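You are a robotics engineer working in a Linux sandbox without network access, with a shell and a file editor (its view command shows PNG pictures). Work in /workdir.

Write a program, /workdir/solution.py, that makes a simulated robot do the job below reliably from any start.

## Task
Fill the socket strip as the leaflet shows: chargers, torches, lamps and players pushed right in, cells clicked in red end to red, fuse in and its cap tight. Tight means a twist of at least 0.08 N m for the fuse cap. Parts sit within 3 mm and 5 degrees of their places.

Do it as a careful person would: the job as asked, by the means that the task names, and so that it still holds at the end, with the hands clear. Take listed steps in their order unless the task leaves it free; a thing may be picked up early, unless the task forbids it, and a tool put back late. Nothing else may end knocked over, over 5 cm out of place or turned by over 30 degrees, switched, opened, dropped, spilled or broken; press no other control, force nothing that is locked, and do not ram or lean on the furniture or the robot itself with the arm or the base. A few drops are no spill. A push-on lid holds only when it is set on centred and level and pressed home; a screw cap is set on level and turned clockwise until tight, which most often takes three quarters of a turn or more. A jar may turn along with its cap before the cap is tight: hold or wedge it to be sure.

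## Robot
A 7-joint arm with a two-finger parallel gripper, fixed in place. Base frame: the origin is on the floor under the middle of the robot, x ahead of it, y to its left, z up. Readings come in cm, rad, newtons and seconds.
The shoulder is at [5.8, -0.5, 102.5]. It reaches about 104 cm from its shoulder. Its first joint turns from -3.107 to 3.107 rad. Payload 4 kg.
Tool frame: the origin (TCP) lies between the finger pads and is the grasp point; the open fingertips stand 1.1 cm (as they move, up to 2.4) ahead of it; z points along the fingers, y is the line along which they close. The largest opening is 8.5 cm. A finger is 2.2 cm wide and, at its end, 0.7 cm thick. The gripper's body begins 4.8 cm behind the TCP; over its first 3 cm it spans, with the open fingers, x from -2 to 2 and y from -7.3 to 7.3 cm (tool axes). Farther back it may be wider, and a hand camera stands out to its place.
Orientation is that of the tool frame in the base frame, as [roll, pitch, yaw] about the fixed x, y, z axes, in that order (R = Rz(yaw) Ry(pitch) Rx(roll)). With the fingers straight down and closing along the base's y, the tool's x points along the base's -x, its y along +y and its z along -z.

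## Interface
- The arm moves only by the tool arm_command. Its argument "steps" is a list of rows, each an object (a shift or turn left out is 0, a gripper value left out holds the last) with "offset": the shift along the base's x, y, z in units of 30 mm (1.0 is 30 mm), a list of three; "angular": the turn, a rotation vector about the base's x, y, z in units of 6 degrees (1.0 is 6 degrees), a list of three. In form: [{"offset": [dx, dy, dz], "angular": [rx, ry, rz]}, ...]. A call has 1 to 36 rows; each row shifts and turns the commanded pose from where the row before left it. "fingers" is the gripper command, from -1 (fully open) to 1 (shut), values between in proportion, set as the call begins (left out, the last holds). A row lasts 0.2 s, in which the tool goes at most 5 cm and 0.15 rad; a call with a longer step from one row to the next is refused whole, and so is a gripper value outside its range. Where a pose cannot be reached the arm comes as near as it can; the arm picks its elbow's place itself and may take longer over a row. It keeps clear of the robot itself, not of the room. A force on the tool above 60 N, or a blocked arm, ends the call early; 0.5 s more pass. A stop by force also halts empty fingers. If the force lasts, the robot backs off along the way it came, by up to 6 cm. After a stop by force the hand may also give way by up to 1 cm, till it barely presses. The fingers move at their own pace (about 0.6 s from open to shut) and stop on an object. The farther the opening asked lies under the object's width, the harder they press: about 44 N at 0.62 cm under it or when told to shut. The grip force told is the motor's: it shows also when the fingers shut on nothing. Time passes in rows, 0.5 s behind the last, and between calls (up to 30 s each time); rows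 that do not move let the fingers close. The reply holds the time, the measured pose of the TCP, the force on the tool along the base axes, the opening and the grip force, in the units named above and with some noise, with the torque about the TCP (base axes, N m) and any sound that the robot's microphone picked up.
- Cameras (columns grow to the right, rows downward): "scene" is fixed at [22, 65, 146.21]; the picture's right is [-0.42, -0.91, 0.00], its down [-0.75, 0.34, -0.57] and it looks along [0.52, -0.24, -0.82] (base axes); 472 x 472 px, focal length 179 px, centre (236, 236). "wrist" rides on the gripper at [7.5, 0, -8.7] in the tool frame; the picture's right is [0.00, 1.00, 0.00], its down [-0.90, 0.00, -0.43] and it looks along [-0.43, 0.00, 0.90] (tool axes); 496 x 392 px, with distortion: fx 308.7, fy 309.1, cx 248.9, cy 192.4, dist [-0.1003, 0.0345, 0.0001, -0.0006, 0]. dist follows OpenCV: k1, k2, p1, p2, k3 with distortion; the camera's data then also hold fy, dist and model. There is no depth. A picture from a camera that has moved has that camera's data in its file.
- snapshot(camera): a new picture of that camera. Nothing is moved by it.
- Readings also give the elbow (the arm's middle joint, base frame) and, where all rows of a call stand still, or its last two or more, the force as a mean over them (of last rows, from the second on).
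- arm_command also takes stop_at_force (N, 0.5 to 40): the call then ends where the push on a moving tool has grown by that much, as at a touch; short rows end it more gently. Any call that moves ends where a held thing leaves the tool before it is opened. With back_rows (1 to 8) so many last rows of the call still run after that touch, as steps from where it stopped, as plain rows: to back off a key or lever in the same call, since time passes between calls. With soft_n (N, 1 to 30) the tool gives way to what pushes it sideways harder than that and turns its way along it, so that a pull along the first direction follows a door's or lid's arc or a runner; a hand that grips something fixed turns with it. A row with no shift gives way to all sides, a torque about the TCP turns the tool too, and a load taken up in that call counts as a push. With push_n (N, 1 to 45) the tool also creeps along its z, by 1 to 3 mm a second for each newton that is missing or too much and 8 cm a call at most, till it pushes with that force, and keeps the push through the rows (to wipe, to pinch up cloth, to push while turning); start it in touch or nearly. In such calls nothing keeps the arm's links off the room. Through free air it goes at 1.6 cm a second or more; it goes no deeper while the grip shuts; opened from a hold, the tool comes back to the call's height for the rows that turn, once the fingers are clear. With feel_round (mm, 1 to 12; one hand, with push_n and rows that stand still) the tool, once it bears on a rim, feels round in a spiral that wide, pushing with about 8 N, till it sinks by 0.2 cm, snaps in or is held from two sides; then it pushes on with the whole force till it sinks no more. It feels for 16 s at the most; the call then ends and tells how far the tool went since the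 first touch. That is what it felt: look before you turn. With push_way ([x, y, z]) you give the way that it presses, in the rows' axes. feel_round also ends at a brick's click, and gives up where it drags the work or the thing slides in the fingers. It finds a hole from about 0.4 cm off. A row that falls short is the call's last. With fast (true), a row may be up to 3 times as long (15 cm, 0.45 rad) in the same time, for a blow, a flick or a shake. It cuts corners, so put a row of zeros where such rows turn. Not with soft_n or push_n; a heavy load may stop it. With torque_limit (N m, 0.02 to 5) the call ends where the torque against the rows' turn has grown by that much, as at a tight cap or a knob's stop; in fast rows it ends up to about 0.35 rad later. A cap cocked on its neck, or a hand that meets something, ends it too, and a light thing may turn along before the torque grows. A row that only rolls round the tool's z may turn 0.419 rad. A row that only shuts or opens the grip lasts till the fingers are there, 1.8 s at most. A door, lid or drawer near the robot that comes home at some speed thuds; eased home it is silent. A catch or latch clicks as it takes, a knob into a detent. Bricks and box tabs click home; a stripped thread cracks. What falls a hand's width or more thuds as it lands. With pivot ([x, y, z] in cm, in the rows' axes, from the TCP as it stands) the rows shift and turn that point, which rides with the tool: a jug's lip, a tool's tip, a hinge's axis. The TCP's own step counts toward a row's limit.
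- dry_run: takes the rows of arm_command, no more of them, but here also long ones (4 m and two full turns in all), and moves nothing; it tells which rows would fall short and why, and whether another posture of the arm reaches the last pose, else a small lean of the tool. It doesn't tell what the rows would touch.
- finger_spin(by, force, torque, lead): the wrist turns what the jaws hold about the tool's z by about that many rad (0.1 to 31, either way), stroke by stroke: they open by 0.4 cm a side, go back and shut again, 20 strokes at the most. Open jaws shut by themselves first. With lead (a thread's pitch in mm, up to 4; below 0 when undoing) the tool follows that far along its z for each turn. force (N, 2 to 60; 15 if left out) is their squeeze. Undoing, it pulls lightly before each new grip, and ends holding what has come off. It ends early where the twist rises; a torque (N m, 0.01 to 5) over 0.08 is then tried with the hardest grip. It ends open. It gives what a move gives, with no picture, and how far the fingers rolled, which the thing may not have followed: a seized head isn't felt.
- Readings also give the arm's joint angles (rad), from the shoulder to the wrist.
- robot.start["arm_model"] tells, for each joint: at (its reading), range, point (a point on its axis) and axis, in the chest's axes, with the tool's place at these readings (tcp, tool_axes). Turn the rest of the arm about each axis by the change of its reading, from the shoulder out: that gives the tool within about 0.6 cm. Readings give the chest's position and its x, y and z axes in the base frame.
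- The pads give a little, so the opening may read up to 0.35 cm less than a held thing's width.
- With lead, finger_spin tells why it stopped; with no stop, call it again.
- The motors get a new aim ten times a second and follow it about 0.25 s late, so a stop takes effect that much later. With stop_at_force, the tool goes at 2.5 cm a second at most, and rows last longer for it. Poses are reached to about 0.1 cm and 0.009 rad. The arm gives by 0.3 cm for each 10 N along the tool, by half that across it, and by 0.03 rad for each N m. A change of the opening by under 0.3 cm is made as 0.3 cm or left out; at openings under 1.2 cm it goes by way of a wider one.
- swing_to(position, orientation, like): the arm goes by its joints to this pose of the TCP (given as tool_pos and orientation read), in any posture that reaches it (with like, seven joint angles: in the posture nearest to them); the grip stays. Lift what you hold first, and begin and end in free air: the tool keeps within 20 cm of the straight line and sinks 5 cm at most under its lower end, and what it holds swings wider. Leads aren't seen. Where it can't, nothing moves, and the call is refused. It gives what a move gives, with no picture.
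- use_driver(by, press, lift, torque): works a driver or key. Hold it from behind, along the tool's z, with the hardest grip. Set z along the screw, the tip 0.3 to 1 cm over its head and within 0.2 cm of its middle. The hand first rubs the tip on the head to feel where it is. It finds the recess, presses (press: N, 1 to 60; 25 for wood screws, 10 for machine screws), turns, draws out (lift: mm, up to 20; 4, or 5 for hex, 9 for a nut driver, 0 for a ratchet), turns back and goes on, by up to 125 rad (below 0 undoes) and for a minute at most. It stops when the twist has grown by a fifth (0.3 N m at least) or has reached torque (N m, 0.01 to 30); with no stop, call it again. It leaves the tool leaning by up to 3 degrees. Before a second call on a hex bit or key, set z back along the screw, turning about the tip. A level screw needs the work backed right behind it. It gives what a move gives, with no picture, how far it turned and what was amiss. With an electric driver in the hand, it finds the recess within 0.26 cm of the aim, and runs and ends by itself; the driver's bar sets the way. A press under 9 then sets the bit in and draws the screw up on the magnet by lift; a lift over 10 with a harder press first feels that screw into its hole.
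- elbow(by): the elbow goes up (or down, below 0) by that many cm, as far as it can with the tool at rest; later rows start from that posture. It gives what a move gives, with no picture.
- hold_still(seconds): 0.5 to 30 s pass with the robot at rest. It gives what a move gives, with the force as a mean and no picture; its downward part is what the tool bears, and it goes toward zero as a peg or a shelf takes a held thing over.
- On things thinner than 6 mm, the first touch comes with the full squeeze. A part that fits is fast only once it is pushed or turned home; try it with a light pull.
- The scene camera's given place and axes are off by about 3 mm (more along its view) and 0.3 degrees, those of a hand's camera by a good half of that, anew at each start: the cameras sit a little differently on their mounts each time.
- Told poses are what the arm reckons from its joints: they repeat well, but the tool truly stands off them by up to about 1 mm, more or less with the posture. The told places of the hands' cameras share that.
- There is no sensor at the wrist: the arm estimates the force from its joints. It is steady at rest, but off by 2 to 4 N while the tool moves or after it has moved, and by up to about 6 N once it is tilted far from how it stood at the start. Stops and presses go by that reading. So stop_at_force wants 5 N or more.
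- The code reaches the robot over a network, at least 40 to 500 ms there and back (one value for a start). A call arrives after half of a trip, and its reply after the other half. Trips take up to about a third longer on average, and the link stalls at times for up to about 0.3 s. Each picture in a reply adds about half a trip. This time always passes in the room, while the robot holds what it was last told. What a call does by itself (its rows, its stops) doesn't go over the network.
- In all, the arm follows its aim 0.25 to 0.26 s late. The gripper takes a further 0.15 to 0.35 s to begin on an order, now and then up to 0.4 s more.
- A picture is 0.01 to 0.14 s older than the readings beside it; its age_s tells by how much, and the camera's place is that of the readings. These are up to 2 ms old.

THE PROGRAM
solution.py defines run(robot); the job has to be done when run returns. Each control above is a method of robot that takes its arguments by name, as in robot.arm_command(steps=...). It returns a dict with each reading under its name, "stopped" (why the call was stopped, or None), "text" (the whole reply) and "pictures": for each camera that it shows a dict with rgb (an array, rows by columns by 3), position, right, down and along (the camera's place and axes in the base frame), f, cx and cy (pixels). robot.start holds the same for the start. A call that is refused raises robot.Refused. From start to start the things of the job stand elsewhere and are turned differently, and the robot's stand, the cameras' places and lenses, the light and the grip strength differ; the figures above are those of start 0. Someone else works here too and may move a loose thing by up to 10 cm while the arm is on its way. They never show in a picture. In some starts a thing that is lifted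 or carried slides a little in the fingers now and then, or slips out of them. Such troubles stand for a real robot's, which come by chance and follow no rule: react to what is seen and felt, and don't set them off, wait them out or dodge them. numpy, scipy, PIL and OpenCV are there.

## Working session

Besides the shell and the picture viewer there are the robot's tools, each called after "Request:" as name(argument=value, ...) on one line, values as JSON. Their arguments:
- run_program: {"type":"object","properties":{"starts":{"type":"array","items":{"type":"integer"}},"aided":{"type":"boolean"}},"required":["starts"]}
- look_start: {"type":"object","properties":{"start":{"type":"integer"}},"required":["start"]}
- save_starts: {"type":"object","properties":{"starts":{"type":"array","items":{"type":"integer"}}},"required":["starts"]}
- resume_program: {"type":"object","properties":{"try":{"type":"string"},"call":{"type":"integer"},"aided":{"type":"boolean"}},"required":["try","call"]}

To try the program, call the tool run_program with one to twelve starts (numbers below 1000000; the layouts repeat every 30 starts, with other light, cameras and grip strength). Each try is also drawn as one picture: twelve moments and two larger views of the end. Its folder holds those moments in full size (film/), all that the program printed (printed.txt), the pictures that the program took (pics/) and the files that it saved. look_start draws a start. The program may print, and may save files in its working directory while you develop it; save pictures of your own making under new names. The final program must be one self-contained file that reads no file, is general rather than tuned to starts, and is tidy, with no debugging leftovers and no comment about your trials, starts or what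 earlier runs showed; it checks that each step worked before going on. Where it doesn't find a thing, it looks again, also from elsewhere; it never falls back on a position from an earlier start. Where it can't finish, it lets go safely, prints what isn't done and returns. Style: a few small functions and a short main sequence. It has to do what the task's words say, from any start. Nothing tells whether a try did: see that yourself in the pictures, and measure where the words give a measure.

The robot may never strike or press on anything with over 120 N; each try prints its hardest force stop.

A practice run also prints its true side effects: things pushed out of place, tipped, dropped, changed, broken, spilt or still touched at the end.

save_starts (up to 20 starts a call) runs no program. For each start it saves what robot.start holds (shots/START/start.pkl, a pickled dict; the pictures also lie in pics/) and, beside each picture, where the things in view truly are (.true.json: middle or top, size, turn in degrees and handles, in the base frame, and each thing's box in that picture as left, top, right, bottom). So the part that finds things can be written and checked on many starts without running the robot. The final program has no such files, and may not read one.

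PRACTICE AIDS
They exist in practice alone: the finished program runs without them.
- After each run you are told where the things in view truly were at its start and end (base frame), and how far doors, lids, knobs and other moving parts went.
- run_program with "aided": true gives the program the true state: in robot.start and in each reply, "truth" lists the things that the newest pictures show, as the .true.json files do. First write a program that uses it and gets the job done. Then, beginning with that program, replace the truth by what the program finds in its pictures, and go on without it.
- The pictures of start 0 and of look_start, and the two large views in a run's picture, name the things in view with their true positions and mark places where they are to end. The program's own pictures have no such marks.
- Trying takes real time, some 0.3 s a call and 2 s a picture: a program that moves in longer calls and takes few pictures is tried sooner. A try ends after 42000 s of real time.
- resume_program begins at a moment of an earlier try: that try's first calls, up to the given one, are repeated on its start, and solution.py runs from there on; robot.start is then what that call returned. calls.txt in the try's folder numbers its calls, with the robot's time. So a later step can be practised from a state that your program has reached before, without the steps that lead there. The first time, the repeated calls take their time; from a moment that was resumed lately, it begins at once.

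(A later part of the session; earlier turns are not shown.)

```bash
cd /workdir && cat src/b_things.py src/bb_kinds.py src/cb_bench.py
```

```text
# ---------------------------------------------------------------- the things of the job
# Bench frame: x along the strip from its fuse end, y away from the robot, z up from the table top.

STRIP_Y, STRIP_TOP = 9.5, 4.0
SOCKET_X = -13.43 + 8.2 * np.arange(5)
HOLDER_X, NECK_TOP = -22.33, 4.57
RAIL_TOP, TRAY_TOP, RACK_TOP, SHELF_Y = 3.0, 0.75, 1.6, -8.5
SLOT_X = -28.61 + 5.0 * np.arange(6)
CUP_X, CRADLES = 24.36, ((9.35, -6.25), (9.4, -10.75), (17.85, -6.35), (17.85, -10.6))
TABLE_HEIGHT, TABLE_FRONT, WALL_X, LEAFLET_Y, NEIGHBOURS_X = 73.0, -16.5, -42.0, 16.5, 38.0
CHARGER_TOP, BAY_FLOOR, PLUG, PITCH = 3.6, 2.75, 0.9, 0.15
CHARGER_ORDER = ("black", "teal", "white", "purple", "grey")
PORTS = {"black": ("red", "green"), "white": ("blue", "yellow"), "grey": ("pink", "orange")}
PORT_X, BAY_Y = (-1.4, 1.4), (-1.5, 1.5)
PINS = ((1.18, 0.0, 0.8, 0.4, 2.3), (-1.04, 1.11, 0.4, 0.64, 1.8), (-1.04, -1.11, 0.4, 0.64, 1.8))


def pins():
    return [("brass", box(x, y, sx, sy, -length, 0)) for x, y, sx, sy, length in PINS]


def usb_charger(colour):
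    marks = [("hole", mark(x, 0, 0.56, 1.35, CHARGER_TOP)) for x in PORT_X]
    marks += [(c, mark(x, -1.56, 1.42, 0.74, CHARGER_TOP)) for x, c in zip(PORT_X, PORTS[colour])]
    return Shape((colour, box(0, 0, 5.2, 4.8, 0, CHARGER_TOP, 0.4)), *marks, *pins())


def cell_charger(colour):
    solids = [(colour, box(0, 0, 6.8, 5.2, 0, BAY_FLOOR, 0.25)), ("steel", mark(2.0, 0, 1.05, 0.22, BAY_FLOOR)),
              ("steel", mark(-2.0, 0, 0.85, 0.22, BAY_FLOOR))]
    for y in BAY_Y:
        solids += [(colour, box(x, y, 0.49, 1.55, BAY_FLOOR - 0.2, 3.98)) for x in (-2.81, 2.81)]
        solids += [(colour, box(x, y + side, 0.6, 0.28, BAY_FLOOR - 0.2, 3.53))
                   for x in (-1.9, 1.9) for side in (-0.9, 0.9)]
        solids += [("red", mark(2.81, y, 0.5, 1.56, 4.0))]
    return Shape(*solids, *pins())


def gadget(*solids):
    return Shape(*solids, ("steel", box(0, 0, 0.45, 1.2, -PLUG, 0)))


def torch(colour):
    return gadget((colour, box(0, 0, 1.2, 2.0, 0, 4.55, 0.25)), (colour, rod((0.72, 4.5), (1.03, 5.15), (1.05, 6.0))),
                  ("steel", rod((0.88, 5.95), (0.88, 6.005))))


def lamp(colour):
    return gadget((colour, box(0, 0, 1.2, 2.0, 0, 3.5, 0.25)), ("white", box(0, 0, 1.0, 1.8, 3.1, 7.2, 0.37)))


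def player(colour):
    wheel = apply(pose([0, 0, 1.69]) @ spun(Y, 90), rod((0.7, -0.615), (0.7, 0.615)))
    screen = box(0, 0, 1.22, 1.6, 3.17, 5.0)
    return gadget((colour, box(0, 0, 1.2, 2.5, 0, 5.6, 0.3)), ("steel", screen), ("steel", wheel))


def strip():
    solids = [("white", box(1.96, STRIP_Y, 43.78, 6.4, -0.5, STRIP_TOP, 0.5)),
              ("white", box(-22.5, STRIP_Y, 5.15, 6.4, -0.5, 3.1, 0.5))]
    for colour, rings in (("black", ((1.2, 3.1), (1.2, 3.95))), ("brass", ((0.72, 3.9), (0.72, NECK_TOP))),
                          ("hole", ((0.345, 4.5), (0.345, NECK_TOP + 0.005)))):
        solids.append((colour, rod(*rings, x=HOLDER_X, y=STRIP_Y)))
    for x0, colour in zip(SOCKET_X, CHARGER_ORDER):
        solids += [("hole", mark(x0 + x, STRIP_Y + y, sx + 0.11, sy + 0.11, STRIP_TOP)) for x, y, sx, sy, _ in PINS]
        solids.append((colour, mark(x0, STRIP_Y - 2.25, 2.55, 0.83, STRIP_TOP)))
    return Shape(*solids)


def stands():
    solids = [box(0, 0, 52, 6, 0, 0.5), box(0, 2, 52, 0.66, 0.5, RAIL_TOP), box(0, -2, 52, 0.66, 0.5, RAIL_TOP),
              box(-16.1, SHELF_Y, 30, 4, 0, RACK_TOP), box(18.45, SHELF_Y, 26, 8, 0, TRAY_TOP),
              rod((0.9, TRAY_TOP), (0.9, 1.67), x=CUP_X, y=SHELF_Y)]
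    solids += [box(x, y, 4.3, 1.0, TRAY_TOP, 1.15) for x, y in CRADLES]
    solids += [box(x + end, y + side, 0.6, 0.4, TRAY_TOP, 1.6)
               for (x, y), end, side in product(CRADLES, (-1.85, 1.85), (-0.85, 0.85))]
    return Shape(*[("wood", points) for points in solids])


STRIP, STANDS = strip(), stands()
STRIP_MARKS = Shape(*[solid for solid in STRIP.solids if solid[0] != "white"])
FUSE = Shape(("brown", rod((0.3, 0.5), (0.3, 2.0))), ("steel", rod((0.31, 0), (0.31, 0.5))),
             ("steel", rod((0.31, 2.0), (0.31, 2.5))))
CAP = Shape(("black", rod((1.32, 0), (1.3, 1.9), (1.12, 2.17))), ("black", rod((1.1, 2.12), (1.1, 2.175))),
            ("void", rod((0.78, -0.005), (0.78, 0.05))))
CELL = Shape(("white", rod((0.72, -2.42), (0.72, 1.2))), ("red", rod((0.72, 1.2), (0.72, 2.44))))
SHAPES = {"black": usb_charger("black"), "white": usb_charger("white"), "grey": usb_charger("grey"),
          "teal": cell_charger("teal"), "purple": cell_charger("purple"),
          "red": torch("red"), "yellow": torch("yellow"), "green": lamp("green"), "orange": lamp("orange"),
          "blue": player("blue"), "pink": player("pink")}


def finger_reach(width):
    """How far the fingertips stand ahead of the TCP."""
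    return np.sqrt(32.5 - (width / 2 - 0.52) ** 2) - 3.25


@lru_cache(maxsize=None)
def fingers(width):
    tip, inner, solids = finger_reach(width), width / 2, []
    for side in (-1, 1):
        def link(half, *outline):
            return "black", np.array([[x, side * y, z] for x in (-half, half) for y, z in outline])
        solids += [link(1.1, (inner, tip), (inner + 0.68, tip), (inner, tip - 3.8), (inner + 0.68, tip - 3.8)),
                   link(0.8, (inner + 0.6, tip - 0.4), (inner + 1.2, tip - 1.0), (inner + 1.6, tip - 3.8),
                        (inner + 0.6, tip - 3.8)),
                   link(1.6, (inner + 0.2, tip - 4.1), (inner + 1.6, tip - 3.8), (inner + 3.1, tip - 4.7),
                        (max(inner + 3.3, 5.4), -5.2), (max(inner + 2, 6.4), -7.5), (5.0, -9.5), (0.5, -9.5))]
    return Shape(*solids)


PALM = Shape(("black", box(0, 0, 4.2, 8.8, -9.0, -4.8)))
WRIST = Shape(*PALM.solids, ("black", rod((3.8, -8.2), (3.9, -14.0))),
              ("white", rod((4.7, -14.0), (4.9, -36.0))), ("black", box(1.9, 0, 15.8, 3.8, -13.5, -7.9)),
              ("white", box(4.2, 0, 8.4, 9.4, -19.0, -13.5)))
CAMERA = pose([7.5, 0, -8.7]) @ spun(Y, -25.53) @ spun(Z, 90)


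SAME, FLIPPED, ROUND = spun(Z, [0]), spun(Z, [0, 180]), spun(Z, np.arange(0, 360, 15))
UPRIGHT, OVERTURNED, ON_X, ON_Y = np.eye(4), spun(X, 180), spun(Y, 90), spun(X, 90)
ACROSS_X, ACROSS_Y, LENGTHWISE = spun(Z, 90), np.eye(4), spun(X, 90)


class Kind:
    """A sort of part.

    twins: the turns that leave it alike. rests: the ways that it may be found. lying: the ways that it may be put
    on the table. seats: where the stands hold it. pinches: (closing direction, height on the part, how far the
    fingertips reach past that, how far the pads may be off to the side, cost). lean: how far the hand may lean
    when it puts the part in. push: the force that clicks it in, if any. entry: within this height of its goal it
    is surely in its hole. drop: how far it may fall into its goal. play: by how many degrees it can rock there.
    head: how thick it is where the fingers have to pass it as it stands.
    """

    def __init__(self, shape, colour, twins, rests, lying, seats, pinches, lean,
                 push=0, entry=0.45, drop=0, play=0, head=0):
        self.shape, self.colour, self.twins, self.pinches = shape, colour, twins, pinches
        self.lean, self.push, self.entry, self.drop, self.play, self.head = lean, push, entry, drop, play, head
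        self.rests, self.lying = (np.array([raised(p, -apply(p, shape.corners)[:, 2].min()) for p in ways])
                                  for ways in (rests, lying))
        self.seats = np.reshape(seats, (-1, 4, 4))
        body = next(points for own, points in shape.solids if own == colour)
        self.anchor, self.size = (body.min(0) + body.max(0)) / 2, np.median(np.ptp(body, axis=0))

    @cached_property
    def grasps(self):
        """The tool's poses in the part's frame, the part's width between the pads, and the costs."""
        points, rows = self.shape.surface(0.3), []
        turns = (spun(Y, np.arange(0, 360, 10))[:, None] @ FLIPPED).reshape(-1, 4, 4)
        for (closing, height, bite, slide, cost), deep, aside in product(self.pinches, (1, 0.55, 0.2), (0, -1, 1)):
            for tips in raised(closing, height) @ turns @ pose([aside * slide, 0, deep * bite]):
                x, y, z = apply(inverse(tips), points).T
                firm, width = (round(2 * abs(y[(abs(x) < 1.1 + rim) & (z < rim)]).max(initial=0), 1)
                               for rim in (-0.15, 0.15))
                if width < min(firm + 0.12, 7.7) and z[abs(x) < 2.6].min() > -4.2 - finger_reach(width):
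                    tool = tips @ pose(-Z * finger_reach(width))
                    rows.append((tool, width, cost + 3 * (1 - deep) + 4 * (deep * bite < 0.15) + 0.7 * abs(aside)))
        return [np.array(column) for column in zip(*rows)]

    def passage(self, at, width):
        """How far apart the fingers must be to pass between the part's top and where it has this width."""
        return np.maximum(width, self.head * (at[2, 2] > 0.5))

    def is_seat(self, place):
        return any(np.allclose(place, seat) for seat in self.seats)

    def levelled(self, at):
        """The same pose; a round part is turned about its axis so that its y lies level."""
        if self.twins is not ROUND:
            return at
        axis = at[:3, 2]
        side = unit(np.cross(Z if abs(axis[2]) < 0.98 else -X, axis))
        return pose(at[:3, 3], np.column_stack([np.cross(side, axis), side, axis]))


def charger_kind(colour):
    sides, middle = [ON_X, ON_Y, inverse(ON_X), inverse(ON_Y)], 1.8 if colour in PORTS else 1.5
    rails = [pose([x, 0, RAIL_TOP]) @ spun(Z, yaw) @ pose([-0.17, 0, 0])
             for x in np.arange(-20, 21, 5) for yaw in (0, 90, 180, 270)]
    pinches = [(ACROSS_Y, middle, 1.0, 1.0, 0), (ACROSS_X, middle, 1.0, 1.0, 0.5)]
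    return Kind(SHAPES[colour], colour, SAME, [UPRIGHT] * 3 + [OVERTURNED] + sides, sides, rails, pinches, 25, 46, 1.6)


def gadget_kind(colour):
    shape = SHAPES[colour]
    top, slots = shape.corners[:, 2].max(), [pose([x, SHELF_Y, RACK_TOP]) for x in SLOT_X]
    pinches = [(ACROSS_Y, 3.3, 1.0, 0.65, 0), (ACROSS_Y, top - 1.0, 1.0, 0.65, 1.5),
               (ACROSS_X, 3.3, 1.0, 0.65, 1.5), (ACROSS_X, top - 0.8, 1.0, 0.65, 3),
               (LENGTHWISE, (top - PLUG) / 2, 0.8, 0.4, 4), (ACROSS_Y, 1.0, 1.0, 0.65, 5)]
    return Kind(shape, colour, FLIPPED, [UPRIGHT, ON_X, ON_X, ON_Y], [ON_X, ON_Y], slots, pinches, 52, 42, 0.66,
                play=6, head=np.ptp(shape.corners[:, 0]).round(1))


KINDS = {colour: charger_kind(colour) for colour in CHARGER_ORDER}
KINDS |= {colour: gadget_kind(colour) for pair in PORTS.values() for colour in pair}
KINDS["cell"] = Kind(CELL, "red", ROUND, [ON_X] * 4 + [UPRIGHT, OVERTURNED], [ON_X],
                     [pose([x, y, 1.87]) @ way for x, y in CRADLES for way in (ON_X, inverse(ON_X))],
                     [(ACROSS_Y, 0, 0.36, 0.3, 0), (LENGTHWISE, 0, 0.5, 0.3, 6)], 25, 30, 0.9)
KINDS["cap"] = Kind(CAP, "black", ROUND, [UPRIGHT, OVERTURNED, ON_X, ON_X], [UPRIGHT, ON_X, OVERTURNED], [],
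                    [(ACROSS_Y, 1.3, 0.7, 0.5, 0)], 25, entry=0.75)
KINDS["fuse"] = Kind(FUSE, "brown", ROUND, [UPRIGHT, ON_X], [ON_X], [pose([CUP_X, SHELF_Y, 0.8])],
                     [(ACROSS_Y, 2.0, 0.45, 0.75, 0), (ACROSS_Y, 2.0, 0.2, 1.0, 3), (ACROSS_Y, 0.5, 0.2, 0.75, 4),
                      (LENGTHWISE, 1.25, 0.2, 0.75, 6)], 52, drop=0.55)


# ---------------------------------------------------------------- finding the bench

@lru_cache(maxsize=None)
def bench_pattern(spacing):
    """Points on and round the strip and the stands, and how bright they are."""
    heights, tones = np.zeros(MAP_SIZE, np.float32), np.full(MAP_SIZE, -1.0, np.float32)
    for shape in (STANDS, STRIP):
        pile(heights, shape, np.eye(4), tones)
    points = np.moveaxis(np.mgrid[-33:35:spacing, -14.6:17:spacing, 0:1], 0, -1).reshape(-1, 3)
    points = points[abs(points[:, 1]) > 2.5]
    points[:, 2] = padded(heights, 0.2)[map_cells(points)] - 0.2
    return np.float32(points), cv2.GaussianBlur(tones, (0, 0), 0.4 * spacing / MAP_STEP)[map_cells(points)]


def bench_likeness(benches, view, spacing):
    """How well the brightness in the picture follows the bench's pattern, for each pose of the bench."""
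    points, tones = bench_pattern(spacing)
    blur = 0.4 * spacing * view.lens[0, 0] / (view.pose[2, 3] - TABLE_HEIGHT)
    light, scores = cv2.GaussianBlur(np.sqrt(view.rgb[..., 2]), (0, 0), blur), []
    light -= 0.8 * cv2.GaussianBlur(light, (0, 0), blur * 12 / spacing)
    for chunk in np.array_split(np.float32(benches), len(benches) // 1000 + 1):
        pixels = view.pixels(view.project(apply(chunk, points)))
        free = np.float32(view.free.take(pixels))
        seen, wanted = ((values - (values * free).sum(1, keepdims=True) / (free.sum(1, keepdims=True) + 1e-6)) * free
                        for values in (light.take(pixels), tones))
        scores.append((seen * wanted).mean(1) / np.sqrt((seen ** 2).mean(1) + 0.1) / tones.std())
    return np.concatenate(scores)


def likely_bench(view, rng):
    """Where the view, posed in the base frame, looks most like a bench that faces the robot, and how much."""
    around, away, askew = np.mgrid[-180:180:2.5, 35:85:2.0, -48:49:6.0].reshape(3, -1)
    benches = spun(Z, around) @ pose(np.outer(away, Y) + TABLE_HEIGHT * Z) @ spun(Z, askew)
    scores = bench_likeness(benches, view, 2.0)
    for play, spacing in ((1.3, 1.5), (1.0, 1.0), (0.5, 1.0), (0.2, 0.5), (0.08, 0.5)):
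        changes = nudged(np.eye(4), np.zeros(3), rng.normal(size=(20, 40, 6)) * play * [3, 0.8, 0, 0, 0, 0.025])
        benches = (benches[np.argsort(-scores)[:20], None] @ changes).reshape(-1, 4, 4)
        scores = bench_likeness(benches, view, spacing)
    return benches[scores.argmax()], scores.max()


def strip_white(view):
    points = np.moveaxis(np.mgrid[-18:22:0.5, STRIP_Y - 1.5:STRIP_Y + 2.5:0.5, STRIP_TOP:5], 0, -1).reshape(-1, 3)
    return np.median(view.rgb.reshape(-1, 3)[view.pixels(view.project(points[view.shows(points)]))], axis=0)


def calibrated(views, bench, mount):
    """The bench's pose and the camera's true seat on its mount that bring the strip's edges onto those in the
    views, and how well its marks then agree. The bench is first slid along the strip to where they agree best."""
    for view in views:
        view.pose = inverse(bench) @ view.told @ mount
    slides = pose(np.outer(np.arange(-12, 12, 0.1), X))
    bench = bench @ slides[agreement(STRIP_MARKS, slides, views, 0.2).argmax()]
    stiffness, drift = np.zeros((12, 12)), np.zeros(12)
    stiffness[:6, :6], stiffness[6:, 6:] = leeway(np.array([1, 1, 0.002]), np.array([0.02, 0.02, 2])), leeway(0.2, 0.3)
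    for reach in (8, 6, 4, 3, 2, 1.5, 1.5):
        rows, misses = [], []
        for view in views:
            view.pose = inverse(bench) @ view.told @ mount
            points, miss, gain = edge_misses(STRIP if reach > 3 else STRIP_MARKS, np.eye(4), view, reach, None)
            own = twist_rows(points, gain, view.pose[:3, 3]) @ np.kron(np.eye(2), view.pose[:3, :3])
            rows.append(np.hstack([twist_rows(points, gain, np.zeros(3)), -own]))
            misses.append(miss)
        change = robust_solve(np.vstack(rows), np.concatenate(misses), 0.4 * reach, stiffness, drift)
        bench, mount = (p @ nudged(np.eye(4), np.zeros(3), c) for p, c in ((bench, change[:6]), (mount, change[6:])))
        drift += change
    for view in views:
        view.pose = inverse(bench) @ view.told @ mount
    return bench, mount, agreement(STRIP_MARKS, np.eye(4)[None], views)[0]


def leaflet_foot(views):
    """For each x of the height map: the y at which the views no longer show the table but the leaflet's pale sheet."""
    floor = np.stack([MAP_X, MAP_Y, 0 * MAP_X], axis=-1)
    pale, seen = np.full(MAP_SIZE, 0.01), np.full(MAP_SIZE, 0.01)
    for view in views:
        pixels = view.pixels(view.project(floor))
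        pale += COLOUR_TABLE[list(COLOURS).index("white")].take(view.codes.take(pixels)) * view.free.take(pixels)
        seen += view.free.take(pixels)
    sheet = cv2.blur(np.float32(pale / seen > 0.4) * (MAP_Y > LEAFLET_Y - 2), (41, 61)) > 0.5
    foot = np.where(sheet, MAP_Y, MAP_Y.max()).min(1)
    return minimum_filter1d(foot, 31).clip(LEAFLET_Y)[:, None]
```

```bash
cd /workdir && cat src/e_plan.py; cat dev/offline.py dev/where.py dev/raw.py
```

```text
# ---------------------------------------------------------------- planning

GAP, ASKEW, EXTRA_MOVE, STROKE = 0.35, 8, 7, 6
FURNITURE = pile(pile(np.zeros(MAP_SIZE, np.float32), STANDS, np.eye(4)), STRIP, np.eye(4))
NEIGHBOURS = np.float32(1.9 * (MAP_X > NEIGHBOURS_X))
HAND = np.float32(np.vstack([WRIST.surface(2.0)] + [fingers(width).surface(1.3) for width in (0.6, 4.5, OPEN)]))
HAND_HULL = HAND[ConvexHull(HAND).vertices]
VIEW_TURNS = np.array([spun(Z, yaw) @ spun(X, roll) @ spun(Y, pitch) @ DOWN for yaw, roll, pitch
                       in product(range(0, 360, 15), range(-40, 41, 10), range(-40, 41, 10))])
SHUT, SHOVES = -2 * GAP, VIEW_TURNS.reshape(24, -1, 4, 4)[::3].reshape(-1, 4, 4) @ pose(-Z * finger_reach(0))
SHOVES[:, 2, 3] += abs(SHOVES[:, 2, :2]) @ [1.1, 0.7] - 0.15


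@lru_cache(maxsize=None)
def hand_points(width):
    """Points on the fingers as they close on a part of this width, and on the rest of the hand."""
    shut, apart = fingers(width), fingers(width + 2 * GAP)
    ends, base = np.vstack([shut.surface(0.6), apart.surface(0.45)]), finger_reach(width) - 3.6
    rest = apart.surface(1.0)
    return np.float32(ends[ends[:, 2] > base]), np.float32(np.vstack([rest[rest[:, 2] < base], WRIST.surface(1.6)]))


def room(tools, points, *maps):
    """For each height map and each pose of the tool: how far the points that it carries stay over the map."""
    rows = [np.zeros((len(maps), 0))]
    for first in range(0, len(tools), 200):
        carried = apply(np.float32(tools[first:first + 200]), points)
        cells = np.ravel_multi_index(map_cells(carried), MAP_SIZE)
        rows.append([(carried[..., 2] - heights.take(cells)).min(1) for heights in maps])
    return np.hstack(rows)


def way_out(tool):
    """The direction nearest to straight up in which the fingers can leave a part."""
    return unit(Z - tool[:3, 1] * tool[2, 1])


def hover(tool, way, points, heights):
    """The first pose from the tool's along the way at which the points are well clear."""
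    poses = pose(np.outer(np.arange(2, 22, 0.5), way)) @ tool
    return poses[np.argmax(room(poses, points, padded(heights, 1.3))[0] > 0)]


def wall_room(tools):
    return tools[:, 0, 3] + (tools[:, 0, :3] @ HAND_HULL.T).min(1) - WALL_X


def posture_costs(arm, tools, margin=0.02):
    """Infinite out of reach, at the wall, or where the wrist would flip; rising near those limits."""
    (joints, slack), (_, roll) = arm.link.postures(arm.bench @ tools), arm.link.roll(arm.bench @ tools)
    sideways, bend, spin = joints[:, 4:].T
    costs = 8 * (0.25 - slack).clip(0) + (spin / 1.8) ** 2 + 0.5 * sideways ** 2 + 10 * (0.45 - bend).clip(0)
    wrist_free = (abs(sideways) < 2) & (bend > 0.22) & (abs(spin) < 2.8) & (abs(spin - roll * DEG) < 3)
    return np.where((slack > margin) & wrist_free & (wall_room(tools) > 0), costs, np.inf)


class Cramped(Setback):
    """The hand has no room to take a part."""


class Planner:
    """Weighs the ways of taking a part and putting it down among the obstacles; a bold one makes do with less room."""

    def __init__(self, arm, kind, heights, bold=False):
        self.arm, self.kind, self.heights = arm, kind, heights
        self.leniency, self.joint_margin = (7, -0.01) if bold else (0, 0.02)
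        self.maps = [padded(heights, margin) for margin in ((0, 0.2, 0.3, 1.3) if bold else (0.08, 0.25, 0.5, 1.3))]

    def costs(self, tools, widths, lean):
        """The cost of each pose of the hand round a part; infinite if it leans too far, is out of reach or collides."""
        leans = np.degrees(np.arccos(-tools[:, 2, 2].clip(-1, 1)))
        slants = np.degrees(np.arcsin(abs(tools[:, 2, 1]).clip(0, 1)))
        allowed = (leans < lean + self.leniency) & (slants < 33 + self.leniency)
        costs = np.where(allowed, 5 * (leans / lean) ** 2 + (slants / 15) ** 2, np.inf)
        i = np.flatnonzero(costs < np.inf)
        costs[i] += np.maximum(*(posture_costs(self.arm, raised(tools[i], up), self.joint_margin) for up in (0, 7)))
        for width in np.unique(widths):
            tips, rest = hand_points(width)
            for points, maps, penalties in (tips, self.maps[:3], (np.inf, 3, 1)), (rest, self.maps[2:], (np.inf, 1.5)):
                i = np.flatnonzero((costs < np.inf) & (widths == width))
                costs[i] += np.where(room(tools[i], points, *maps).T < 0, penalties, 0).sum(1)
        return costs

    def holds(self, at, grasps, widths, final):
        """The tool's poses and their costs, by twin and by grasp, for the part at a pose."""
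        tools = raised(at, final * self.kind.drop) @ self.kind.twins[:, None] @ grasps
        widths = np.tile(self.kind.passage(at, widths), len(tools))
        costs = self.costs(tools.reshape(-1, 4, 4), widths, self.kind.lean if final else 63).reshape(tools.shape[:2])
        if final and self.kind is KINDS["cap"]:
            costs = np.max([np.roll(costs, step, 0) for step in range(STROKE + 1)], 0)
        return tools, costs

    def free_seats(self):
        loose = padded(np.float32(self.heights > FURNITURE), 0.6) - 0.6
        points = np.float32(self.kind.shape.surface(0.7))
        return [seat for seat in self.kind.seats if not loose[map_cells(apply(seat, points))].any()]

    def table_places(self, rests):
        """Poses on the bare table, at the spots that are farthest from everything else."""
        bare = (self.heights == 0) & (MAP_Y > TABLE_FRONT + 0.5) & (MAP_X > WALL_X + 2)
        space = cv2.distanceTransform(np.uint8(bare), cv2.DIST_L2, 5) * MAP_STEP
        left, places, shape = space * (MAP_Y < 10), [], self.kind.shape
        for _ in range(10):
            x, y = MAP_X.flat[left.argmax()], MAP_Y.flat[left.argmax()]
            left[np.hypot(MAP_X - x, MAP_Y - y) < 5] = 0
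            for yaw, rest in product(range(0, 360, 45), rests):
                at = pose([x, y, 0]) @ spun(Z, yaw) @ pose(-apply(rest, shape.middle) * [1, 1, 0]) @ rest
                if space[map_cells(apply(at, shape.surface(0.7)))].min() > 1.0:
                    places.append(at)
        return places

    def way_stations(self, at, in_hand, width):
        """Where to put a held part down for a new grasp: in a seat, on the table, and at last just as it is held."""
        as_held = raised(at, -apply(at, self.kind.shape.corners)[:, 2].min())
        for places in (self.free_seats(), self.table_places(self.kind.lying), self.table_places([as_held])):
            costs = [self.holds(place, inverse(in_hand)[None], [width], False)[1].min() for place in places]
            if min(costs, default=np.inf) < np.inf:
                yield places[np.argmin(costs)]

    def takings(self, at):
        """For each grasp: the tool's pose, the part's pose in the hand, and the cost. In a cramped place the hand may
        come a little askew; the fingers then straighten the part as they close."""
        grasps, widths, _ = self.kind.grasps
        stances = nudged(at, self.kind.shape.middle, np.outer([0, -ASKEW, ASKEW], [0, 0, 0, 0, 0, DEG]))
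        tools, costs = map(np.concatenate, zip(*(self.holds(stance, grasps, widths, False) for stance in stances)))
        costs[len(self.kind.twins):] += 5
        best, each = costs.argmin(0), np.arange(len(grasps))
        return tools[best, each], inverse(tools[best, each]) @ stances[best // len(self.kind.twins)], costs[best, each]

    def first_move(self, at, goal, final, whim):
        """The grasp (the tool's pose, the part's pose in the hand, its width) and where to put the part: at its goal
        or, if no one grasp serves for that, at a place on the way."""
        (grasps, widths, own), (tools, in_hands, taking) = self.kind.grasps, self.takings(at)
        own = own + whim(len(own))
        onward, places = self.holds(goal, grasps, widths, final)[1].min(0), np.tile(goal, (len(own), 1, 1))
        taking = taking + own
        for layer, stages in enumerate((self.free_seats, lambda: self.table_places(self.kind.lying))):
            if (taking + onward).min() < taking.min() + EXTRA_MOVE * (layer + 1.5) or taking.min() == np.inf:
                break
            stages = [(stage, self.holds(stage, grasps, widths, False)[1].min(0)) for stage in stages()]
            for _ in range(2 * layer + 1):
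                for stage, costs, rest in [(stage, costs, (costs + own + onward).min()) for stage, costs in stages]:
                    total = costs + rest + EXTRA_MOVE + whim(1)
                    places[total < onward], onward = stage, np.minimum(total, onward)
        best = (taking + onward).argmin()
        if taking[best] + onward[best] == np.inf:
            raise Cramped("there is no way to take it")
        return (tools[best], in_hands[best], widths[best]), places[best]

    def can_take(self, at):
        return self.takings(at)[2].min() < np.inf

    def fingertips(self, point):
        """The best pose in which the shut fingers touch the point from above."""
        tools = pose(point) @ SHOVES
        costs = self.costs(tools, np.full(len(tools), SHUT), 25)
        if costs.min() == np.inf:
            raise Cramped("there is no way to press on it")
        return tools[costs.argmin()]

    def shove(self, at, whim):
        """The first and last pose of the shut fingers as they slide the part, best to where it can be taken."""
        shape, options = self.kind.shape, []
        body, middle = np.float32(apply(at, shape.surface(0.3))), apply(at, shape.middle)
        beside = Planner(self.arm, self.kind, pile(self.heights.copy(), shape, at), bold=True)
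        alone, ground = Planner(self.arm, self.kind, self.heights, bold=True), cv2.erode(self.heights, np.ones((5, 5)))
        for way in spun(Z, np.arange(0, 360, 45))[:, :3, 0]:
            gaps = np.array(list(product((1.3, 2.2), np.arange(-0.9, 1, 0.3))))
            tips = middle + ((body - middle) @ way).min() * way + gaps @ [-way, np.cross(Z, way)]
            starts = (pose(tips)[:, None] @ SHOVES).reshape(-1, 4, 4)
            costs = beside.costs(starts, np.full(len(starts), SHUT), 50) + np.repeat(abs(gaps).sum(1) * 2, len(SHOVES))
            for length in range(2, 36, 2):
                starts, costs, slide = starts[costs < np.inf], costs[costs < np.inf], pose(way * length)
                blocked = room(slide[None], body, ground)[0, 0] < -0.2
                if not len(starts) or blocked or middle[1] + way[1] * length < TABLE_FRONT + 2:
                    break
                costs = np.maximum(costs, alone.costs(slide @ starts, np.full(len(starts), SHUT), 50))
                start, free = starts[costs.argmin()], costs.min() < np.inf and self.can_take(slide @ at)
                cost = costs.min() + length / 3 + 25 * (not free) + whim(1)[0]
                options.append((cost, start, pose(way * (length + 1)) @ start))
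                if free:
                    break
        cost, *stroke = min(options, key=lambda option: option[0], default=[np.inf])
        if cost == np.inf:
            raise Setback("there is no way to get at it")
        return stroke


def vantage(arm, points, distance, wanted, heights, screens, other):
    """The tool's pose from which the camera sees the points best: about as far off and as turned as wanted, and not
    along the same line as the other view."""
    target, shares = points.mean(0), np.array([1, 1.2, 1.45])
    tools = pose(target) @ VIEW_TURNS @ pose(-apply(CAMERA, np.outer(shares * distance, Z)))[:, None]
    costs = ((swing_angle(tools, wanted) / 25) ** 2 + 6 * (shares[:, None] - 1)).ravel()
    tools = tools.reshape(-1, 4, 4)
    eyes = (tools @ CAMERA)[:, :3, 3]
    costs += posture_costs(arm, tools)
    if other is not None:
        costs += ((35 - angle(eyes - target, other.pose[:3, 3] - target)).clip(0) / 8) ** 2
    i = np.argsort(costs)[:500]
    hidden = 1 - in_sight(points, eyes[i, None], screens).mean(1)
    costs = np.where(room(tools[i], HAND, padded(heights, 1.8))[0] > 0, costs[i] + 12 * hidden, np.inf)
    if costs.min() == np.inf:
        raise Setback("there is no place to look from")
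    return tools[i[costs.argmin()]]


def glide(arm, goal):
    """Poses from the tool's to the goal, both included. The hand turns the way that its wrist allows, and it leans
    less on the way if the wrist would else come straight."""
    ends = np.array([arm.aim, goal])
    yaws = heading(ends)
    leans = turn_vector((ends @ inverse(spun(Z, yaws) @ DOWN))[:, :3, :3])
    yaws[1] = yaws[0] + np.diff(arm.link.roll(arm.bench @ ends)).sum()
    twist = np.ptp(yaws) * DEG + np.linalg.norm(leans[1] - leans[0])
    count = int(max(np.linalg.norm((goal - arm.aim)[:3, 3]) / 2, twist / 0.11)) + 2
    for righting in (0, 0.5, 1):
        tilts = np.linspace(*leans, count) * (1 - righting * np.sin(np.linspace(0, np.pi, count)))[:, None]
        path = pose(np.linspace(*ends[:, :3, 3], count), turn(tilts)) @ spun(Z, np.linspace(*yaws, count)) @ DOWN
        sideways, bend = arm.link.postures(arm.bench @ path)[0][:, 4:6].T
        if abs(sideways).max() < 2.2 and bend.min() > min(0.4, *bend[[0, -1]] - 0.05):
            break
    return path


def ridge(needs):
    """The lowest profile over the needs and their neighbours that rises once and falls once."""
    needs = maximum_filter1d(needs.clip(0), 3)
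    return np.minimum(np.maximum.accumulate(needs), np.maximum.accumulate(needs[::-1])[::-1])


def route(arm, goal, points, heights):
    """Poses that lead the tool to the goal: off the wall, within reach, and no higher than clears everything."""
    path, clear = glide(arm, goal), padded(heights, 1.25)
    for _ in range(3):
        path[:, 0, 3] += ridge(-wall_room(path))
        path = arm.within_reach(path)
        path[:, 2, 3] += ridge(-room(path, points, clear)[0])
    legs = [between(a, b, 2.6) for a, b in zip([arm.aim, *path], [*path, goal]) if not np.allclose(a, b)]
    return np.concatenate([*legs, [goal]])
# calibrate a run of the final build (no meta.pkl) from its pictures
exec(open('/workdir/dev/lib.py').read())
class Off:
    def __init__(s,run):
        s.run=run; s.ns=sorted(int(os.path.basename(f).split('_')[0]) for f in glob.glob(f'/workdir/runs/{run}/pics/*_wrist.png'))[1:]
        s.bench,s.mount,s.white=np.eye(4),np.eye(4),None; rng=np.random.default_rng(0)
        v=s.raw(s.ns[1]); s.bench,_=likely_bench(v,rng); V=[s.view(n) for n in s.ns[2:7]]
        s.bench,s.mount,fit=calibrated(V,s.bench,np.eye(4)); s.white=np.median([strip_white(v) for v in V],axis=0)
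    def raw(s,n):
        f=f'/workdir/runs/{s.run}/pics/%03d_wrist.png'%n; pic=json.load(open(f[:-3]+'json')); pic['rgb']=cv2.imread(f)[...,::-1]; return View(pic)
    def view(s,n,width=8.5):
        v=s.raw(n); v.pose,v.tool=(inverse(s.bench)@v.told@e for e in (s.mount,inverse(CAMERA)))
        v=v.without([apply(v.tool,q) for sh in (fingers(width),PALM) for _,q in sh.solids],9 if s.white is None else 4)
        v.balance(strip_white(v) if s.white is None else s.white); return v
# where.py RUN a b : for each picture, time and where the camera looks (bench frame)
exec(open('/workdir/dev/offline.py').read())
o=Off(sys.argv[1]); T=[l.split() for l in open(f'/workdir/runs/{sys.argv[1]}/calls.txt') if 'snapshot' in l]; s=''
for n,t in zip(o.ns,T):
    if int(sys.argv[2])<=float(t[1])<=int(sys.argv[3]):
        p=json.load(open(f'/workdir/runs/{o.run}/pics/%03d_wrist.json'%n)); B=inverse(o.bench); cam=B@pose(p['position'],np.column_stack([p['right'],p['down'],p['along']])); tool=cam@inverse(CAMERA)
        look=cam[:3,3]+cam[:3,2]*(cam[2,3]-4)/-cam[2,2]
        s+='%d(#%s %ds at %.0f,%.0f z%.0f) '%(n,t[0],float(t[1]),look[0],look[1],tool[2,3])
print(s)
# raw.py RUN "[pic numbers]" cols scale [x0,y0,x1,y1]
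import sys,cv2,numpy as np; sys.path.insert(0,'/workdir/dev')
from mont import mont
ims=[]
for n in eval(sys.argv[2]):
    im=cv2.imread('/workdir/runs/%s/pics/%03d_wrist.png'%(sys.argv[1],n))[...,::-1]
    if len(sys.argv)>5: a,b,c,d=eval(sys.argv[5]); im=im[b:d,a:c]
    im=np.ascontiguousarray(im); cv2.putText(im,str(n),(3,14),0,.5,(0,255,0)); ims.append(im)
mont(ims,int(sys.argv[3]),'/workdir/pics/a.png',float(sys.argv[4]))
```

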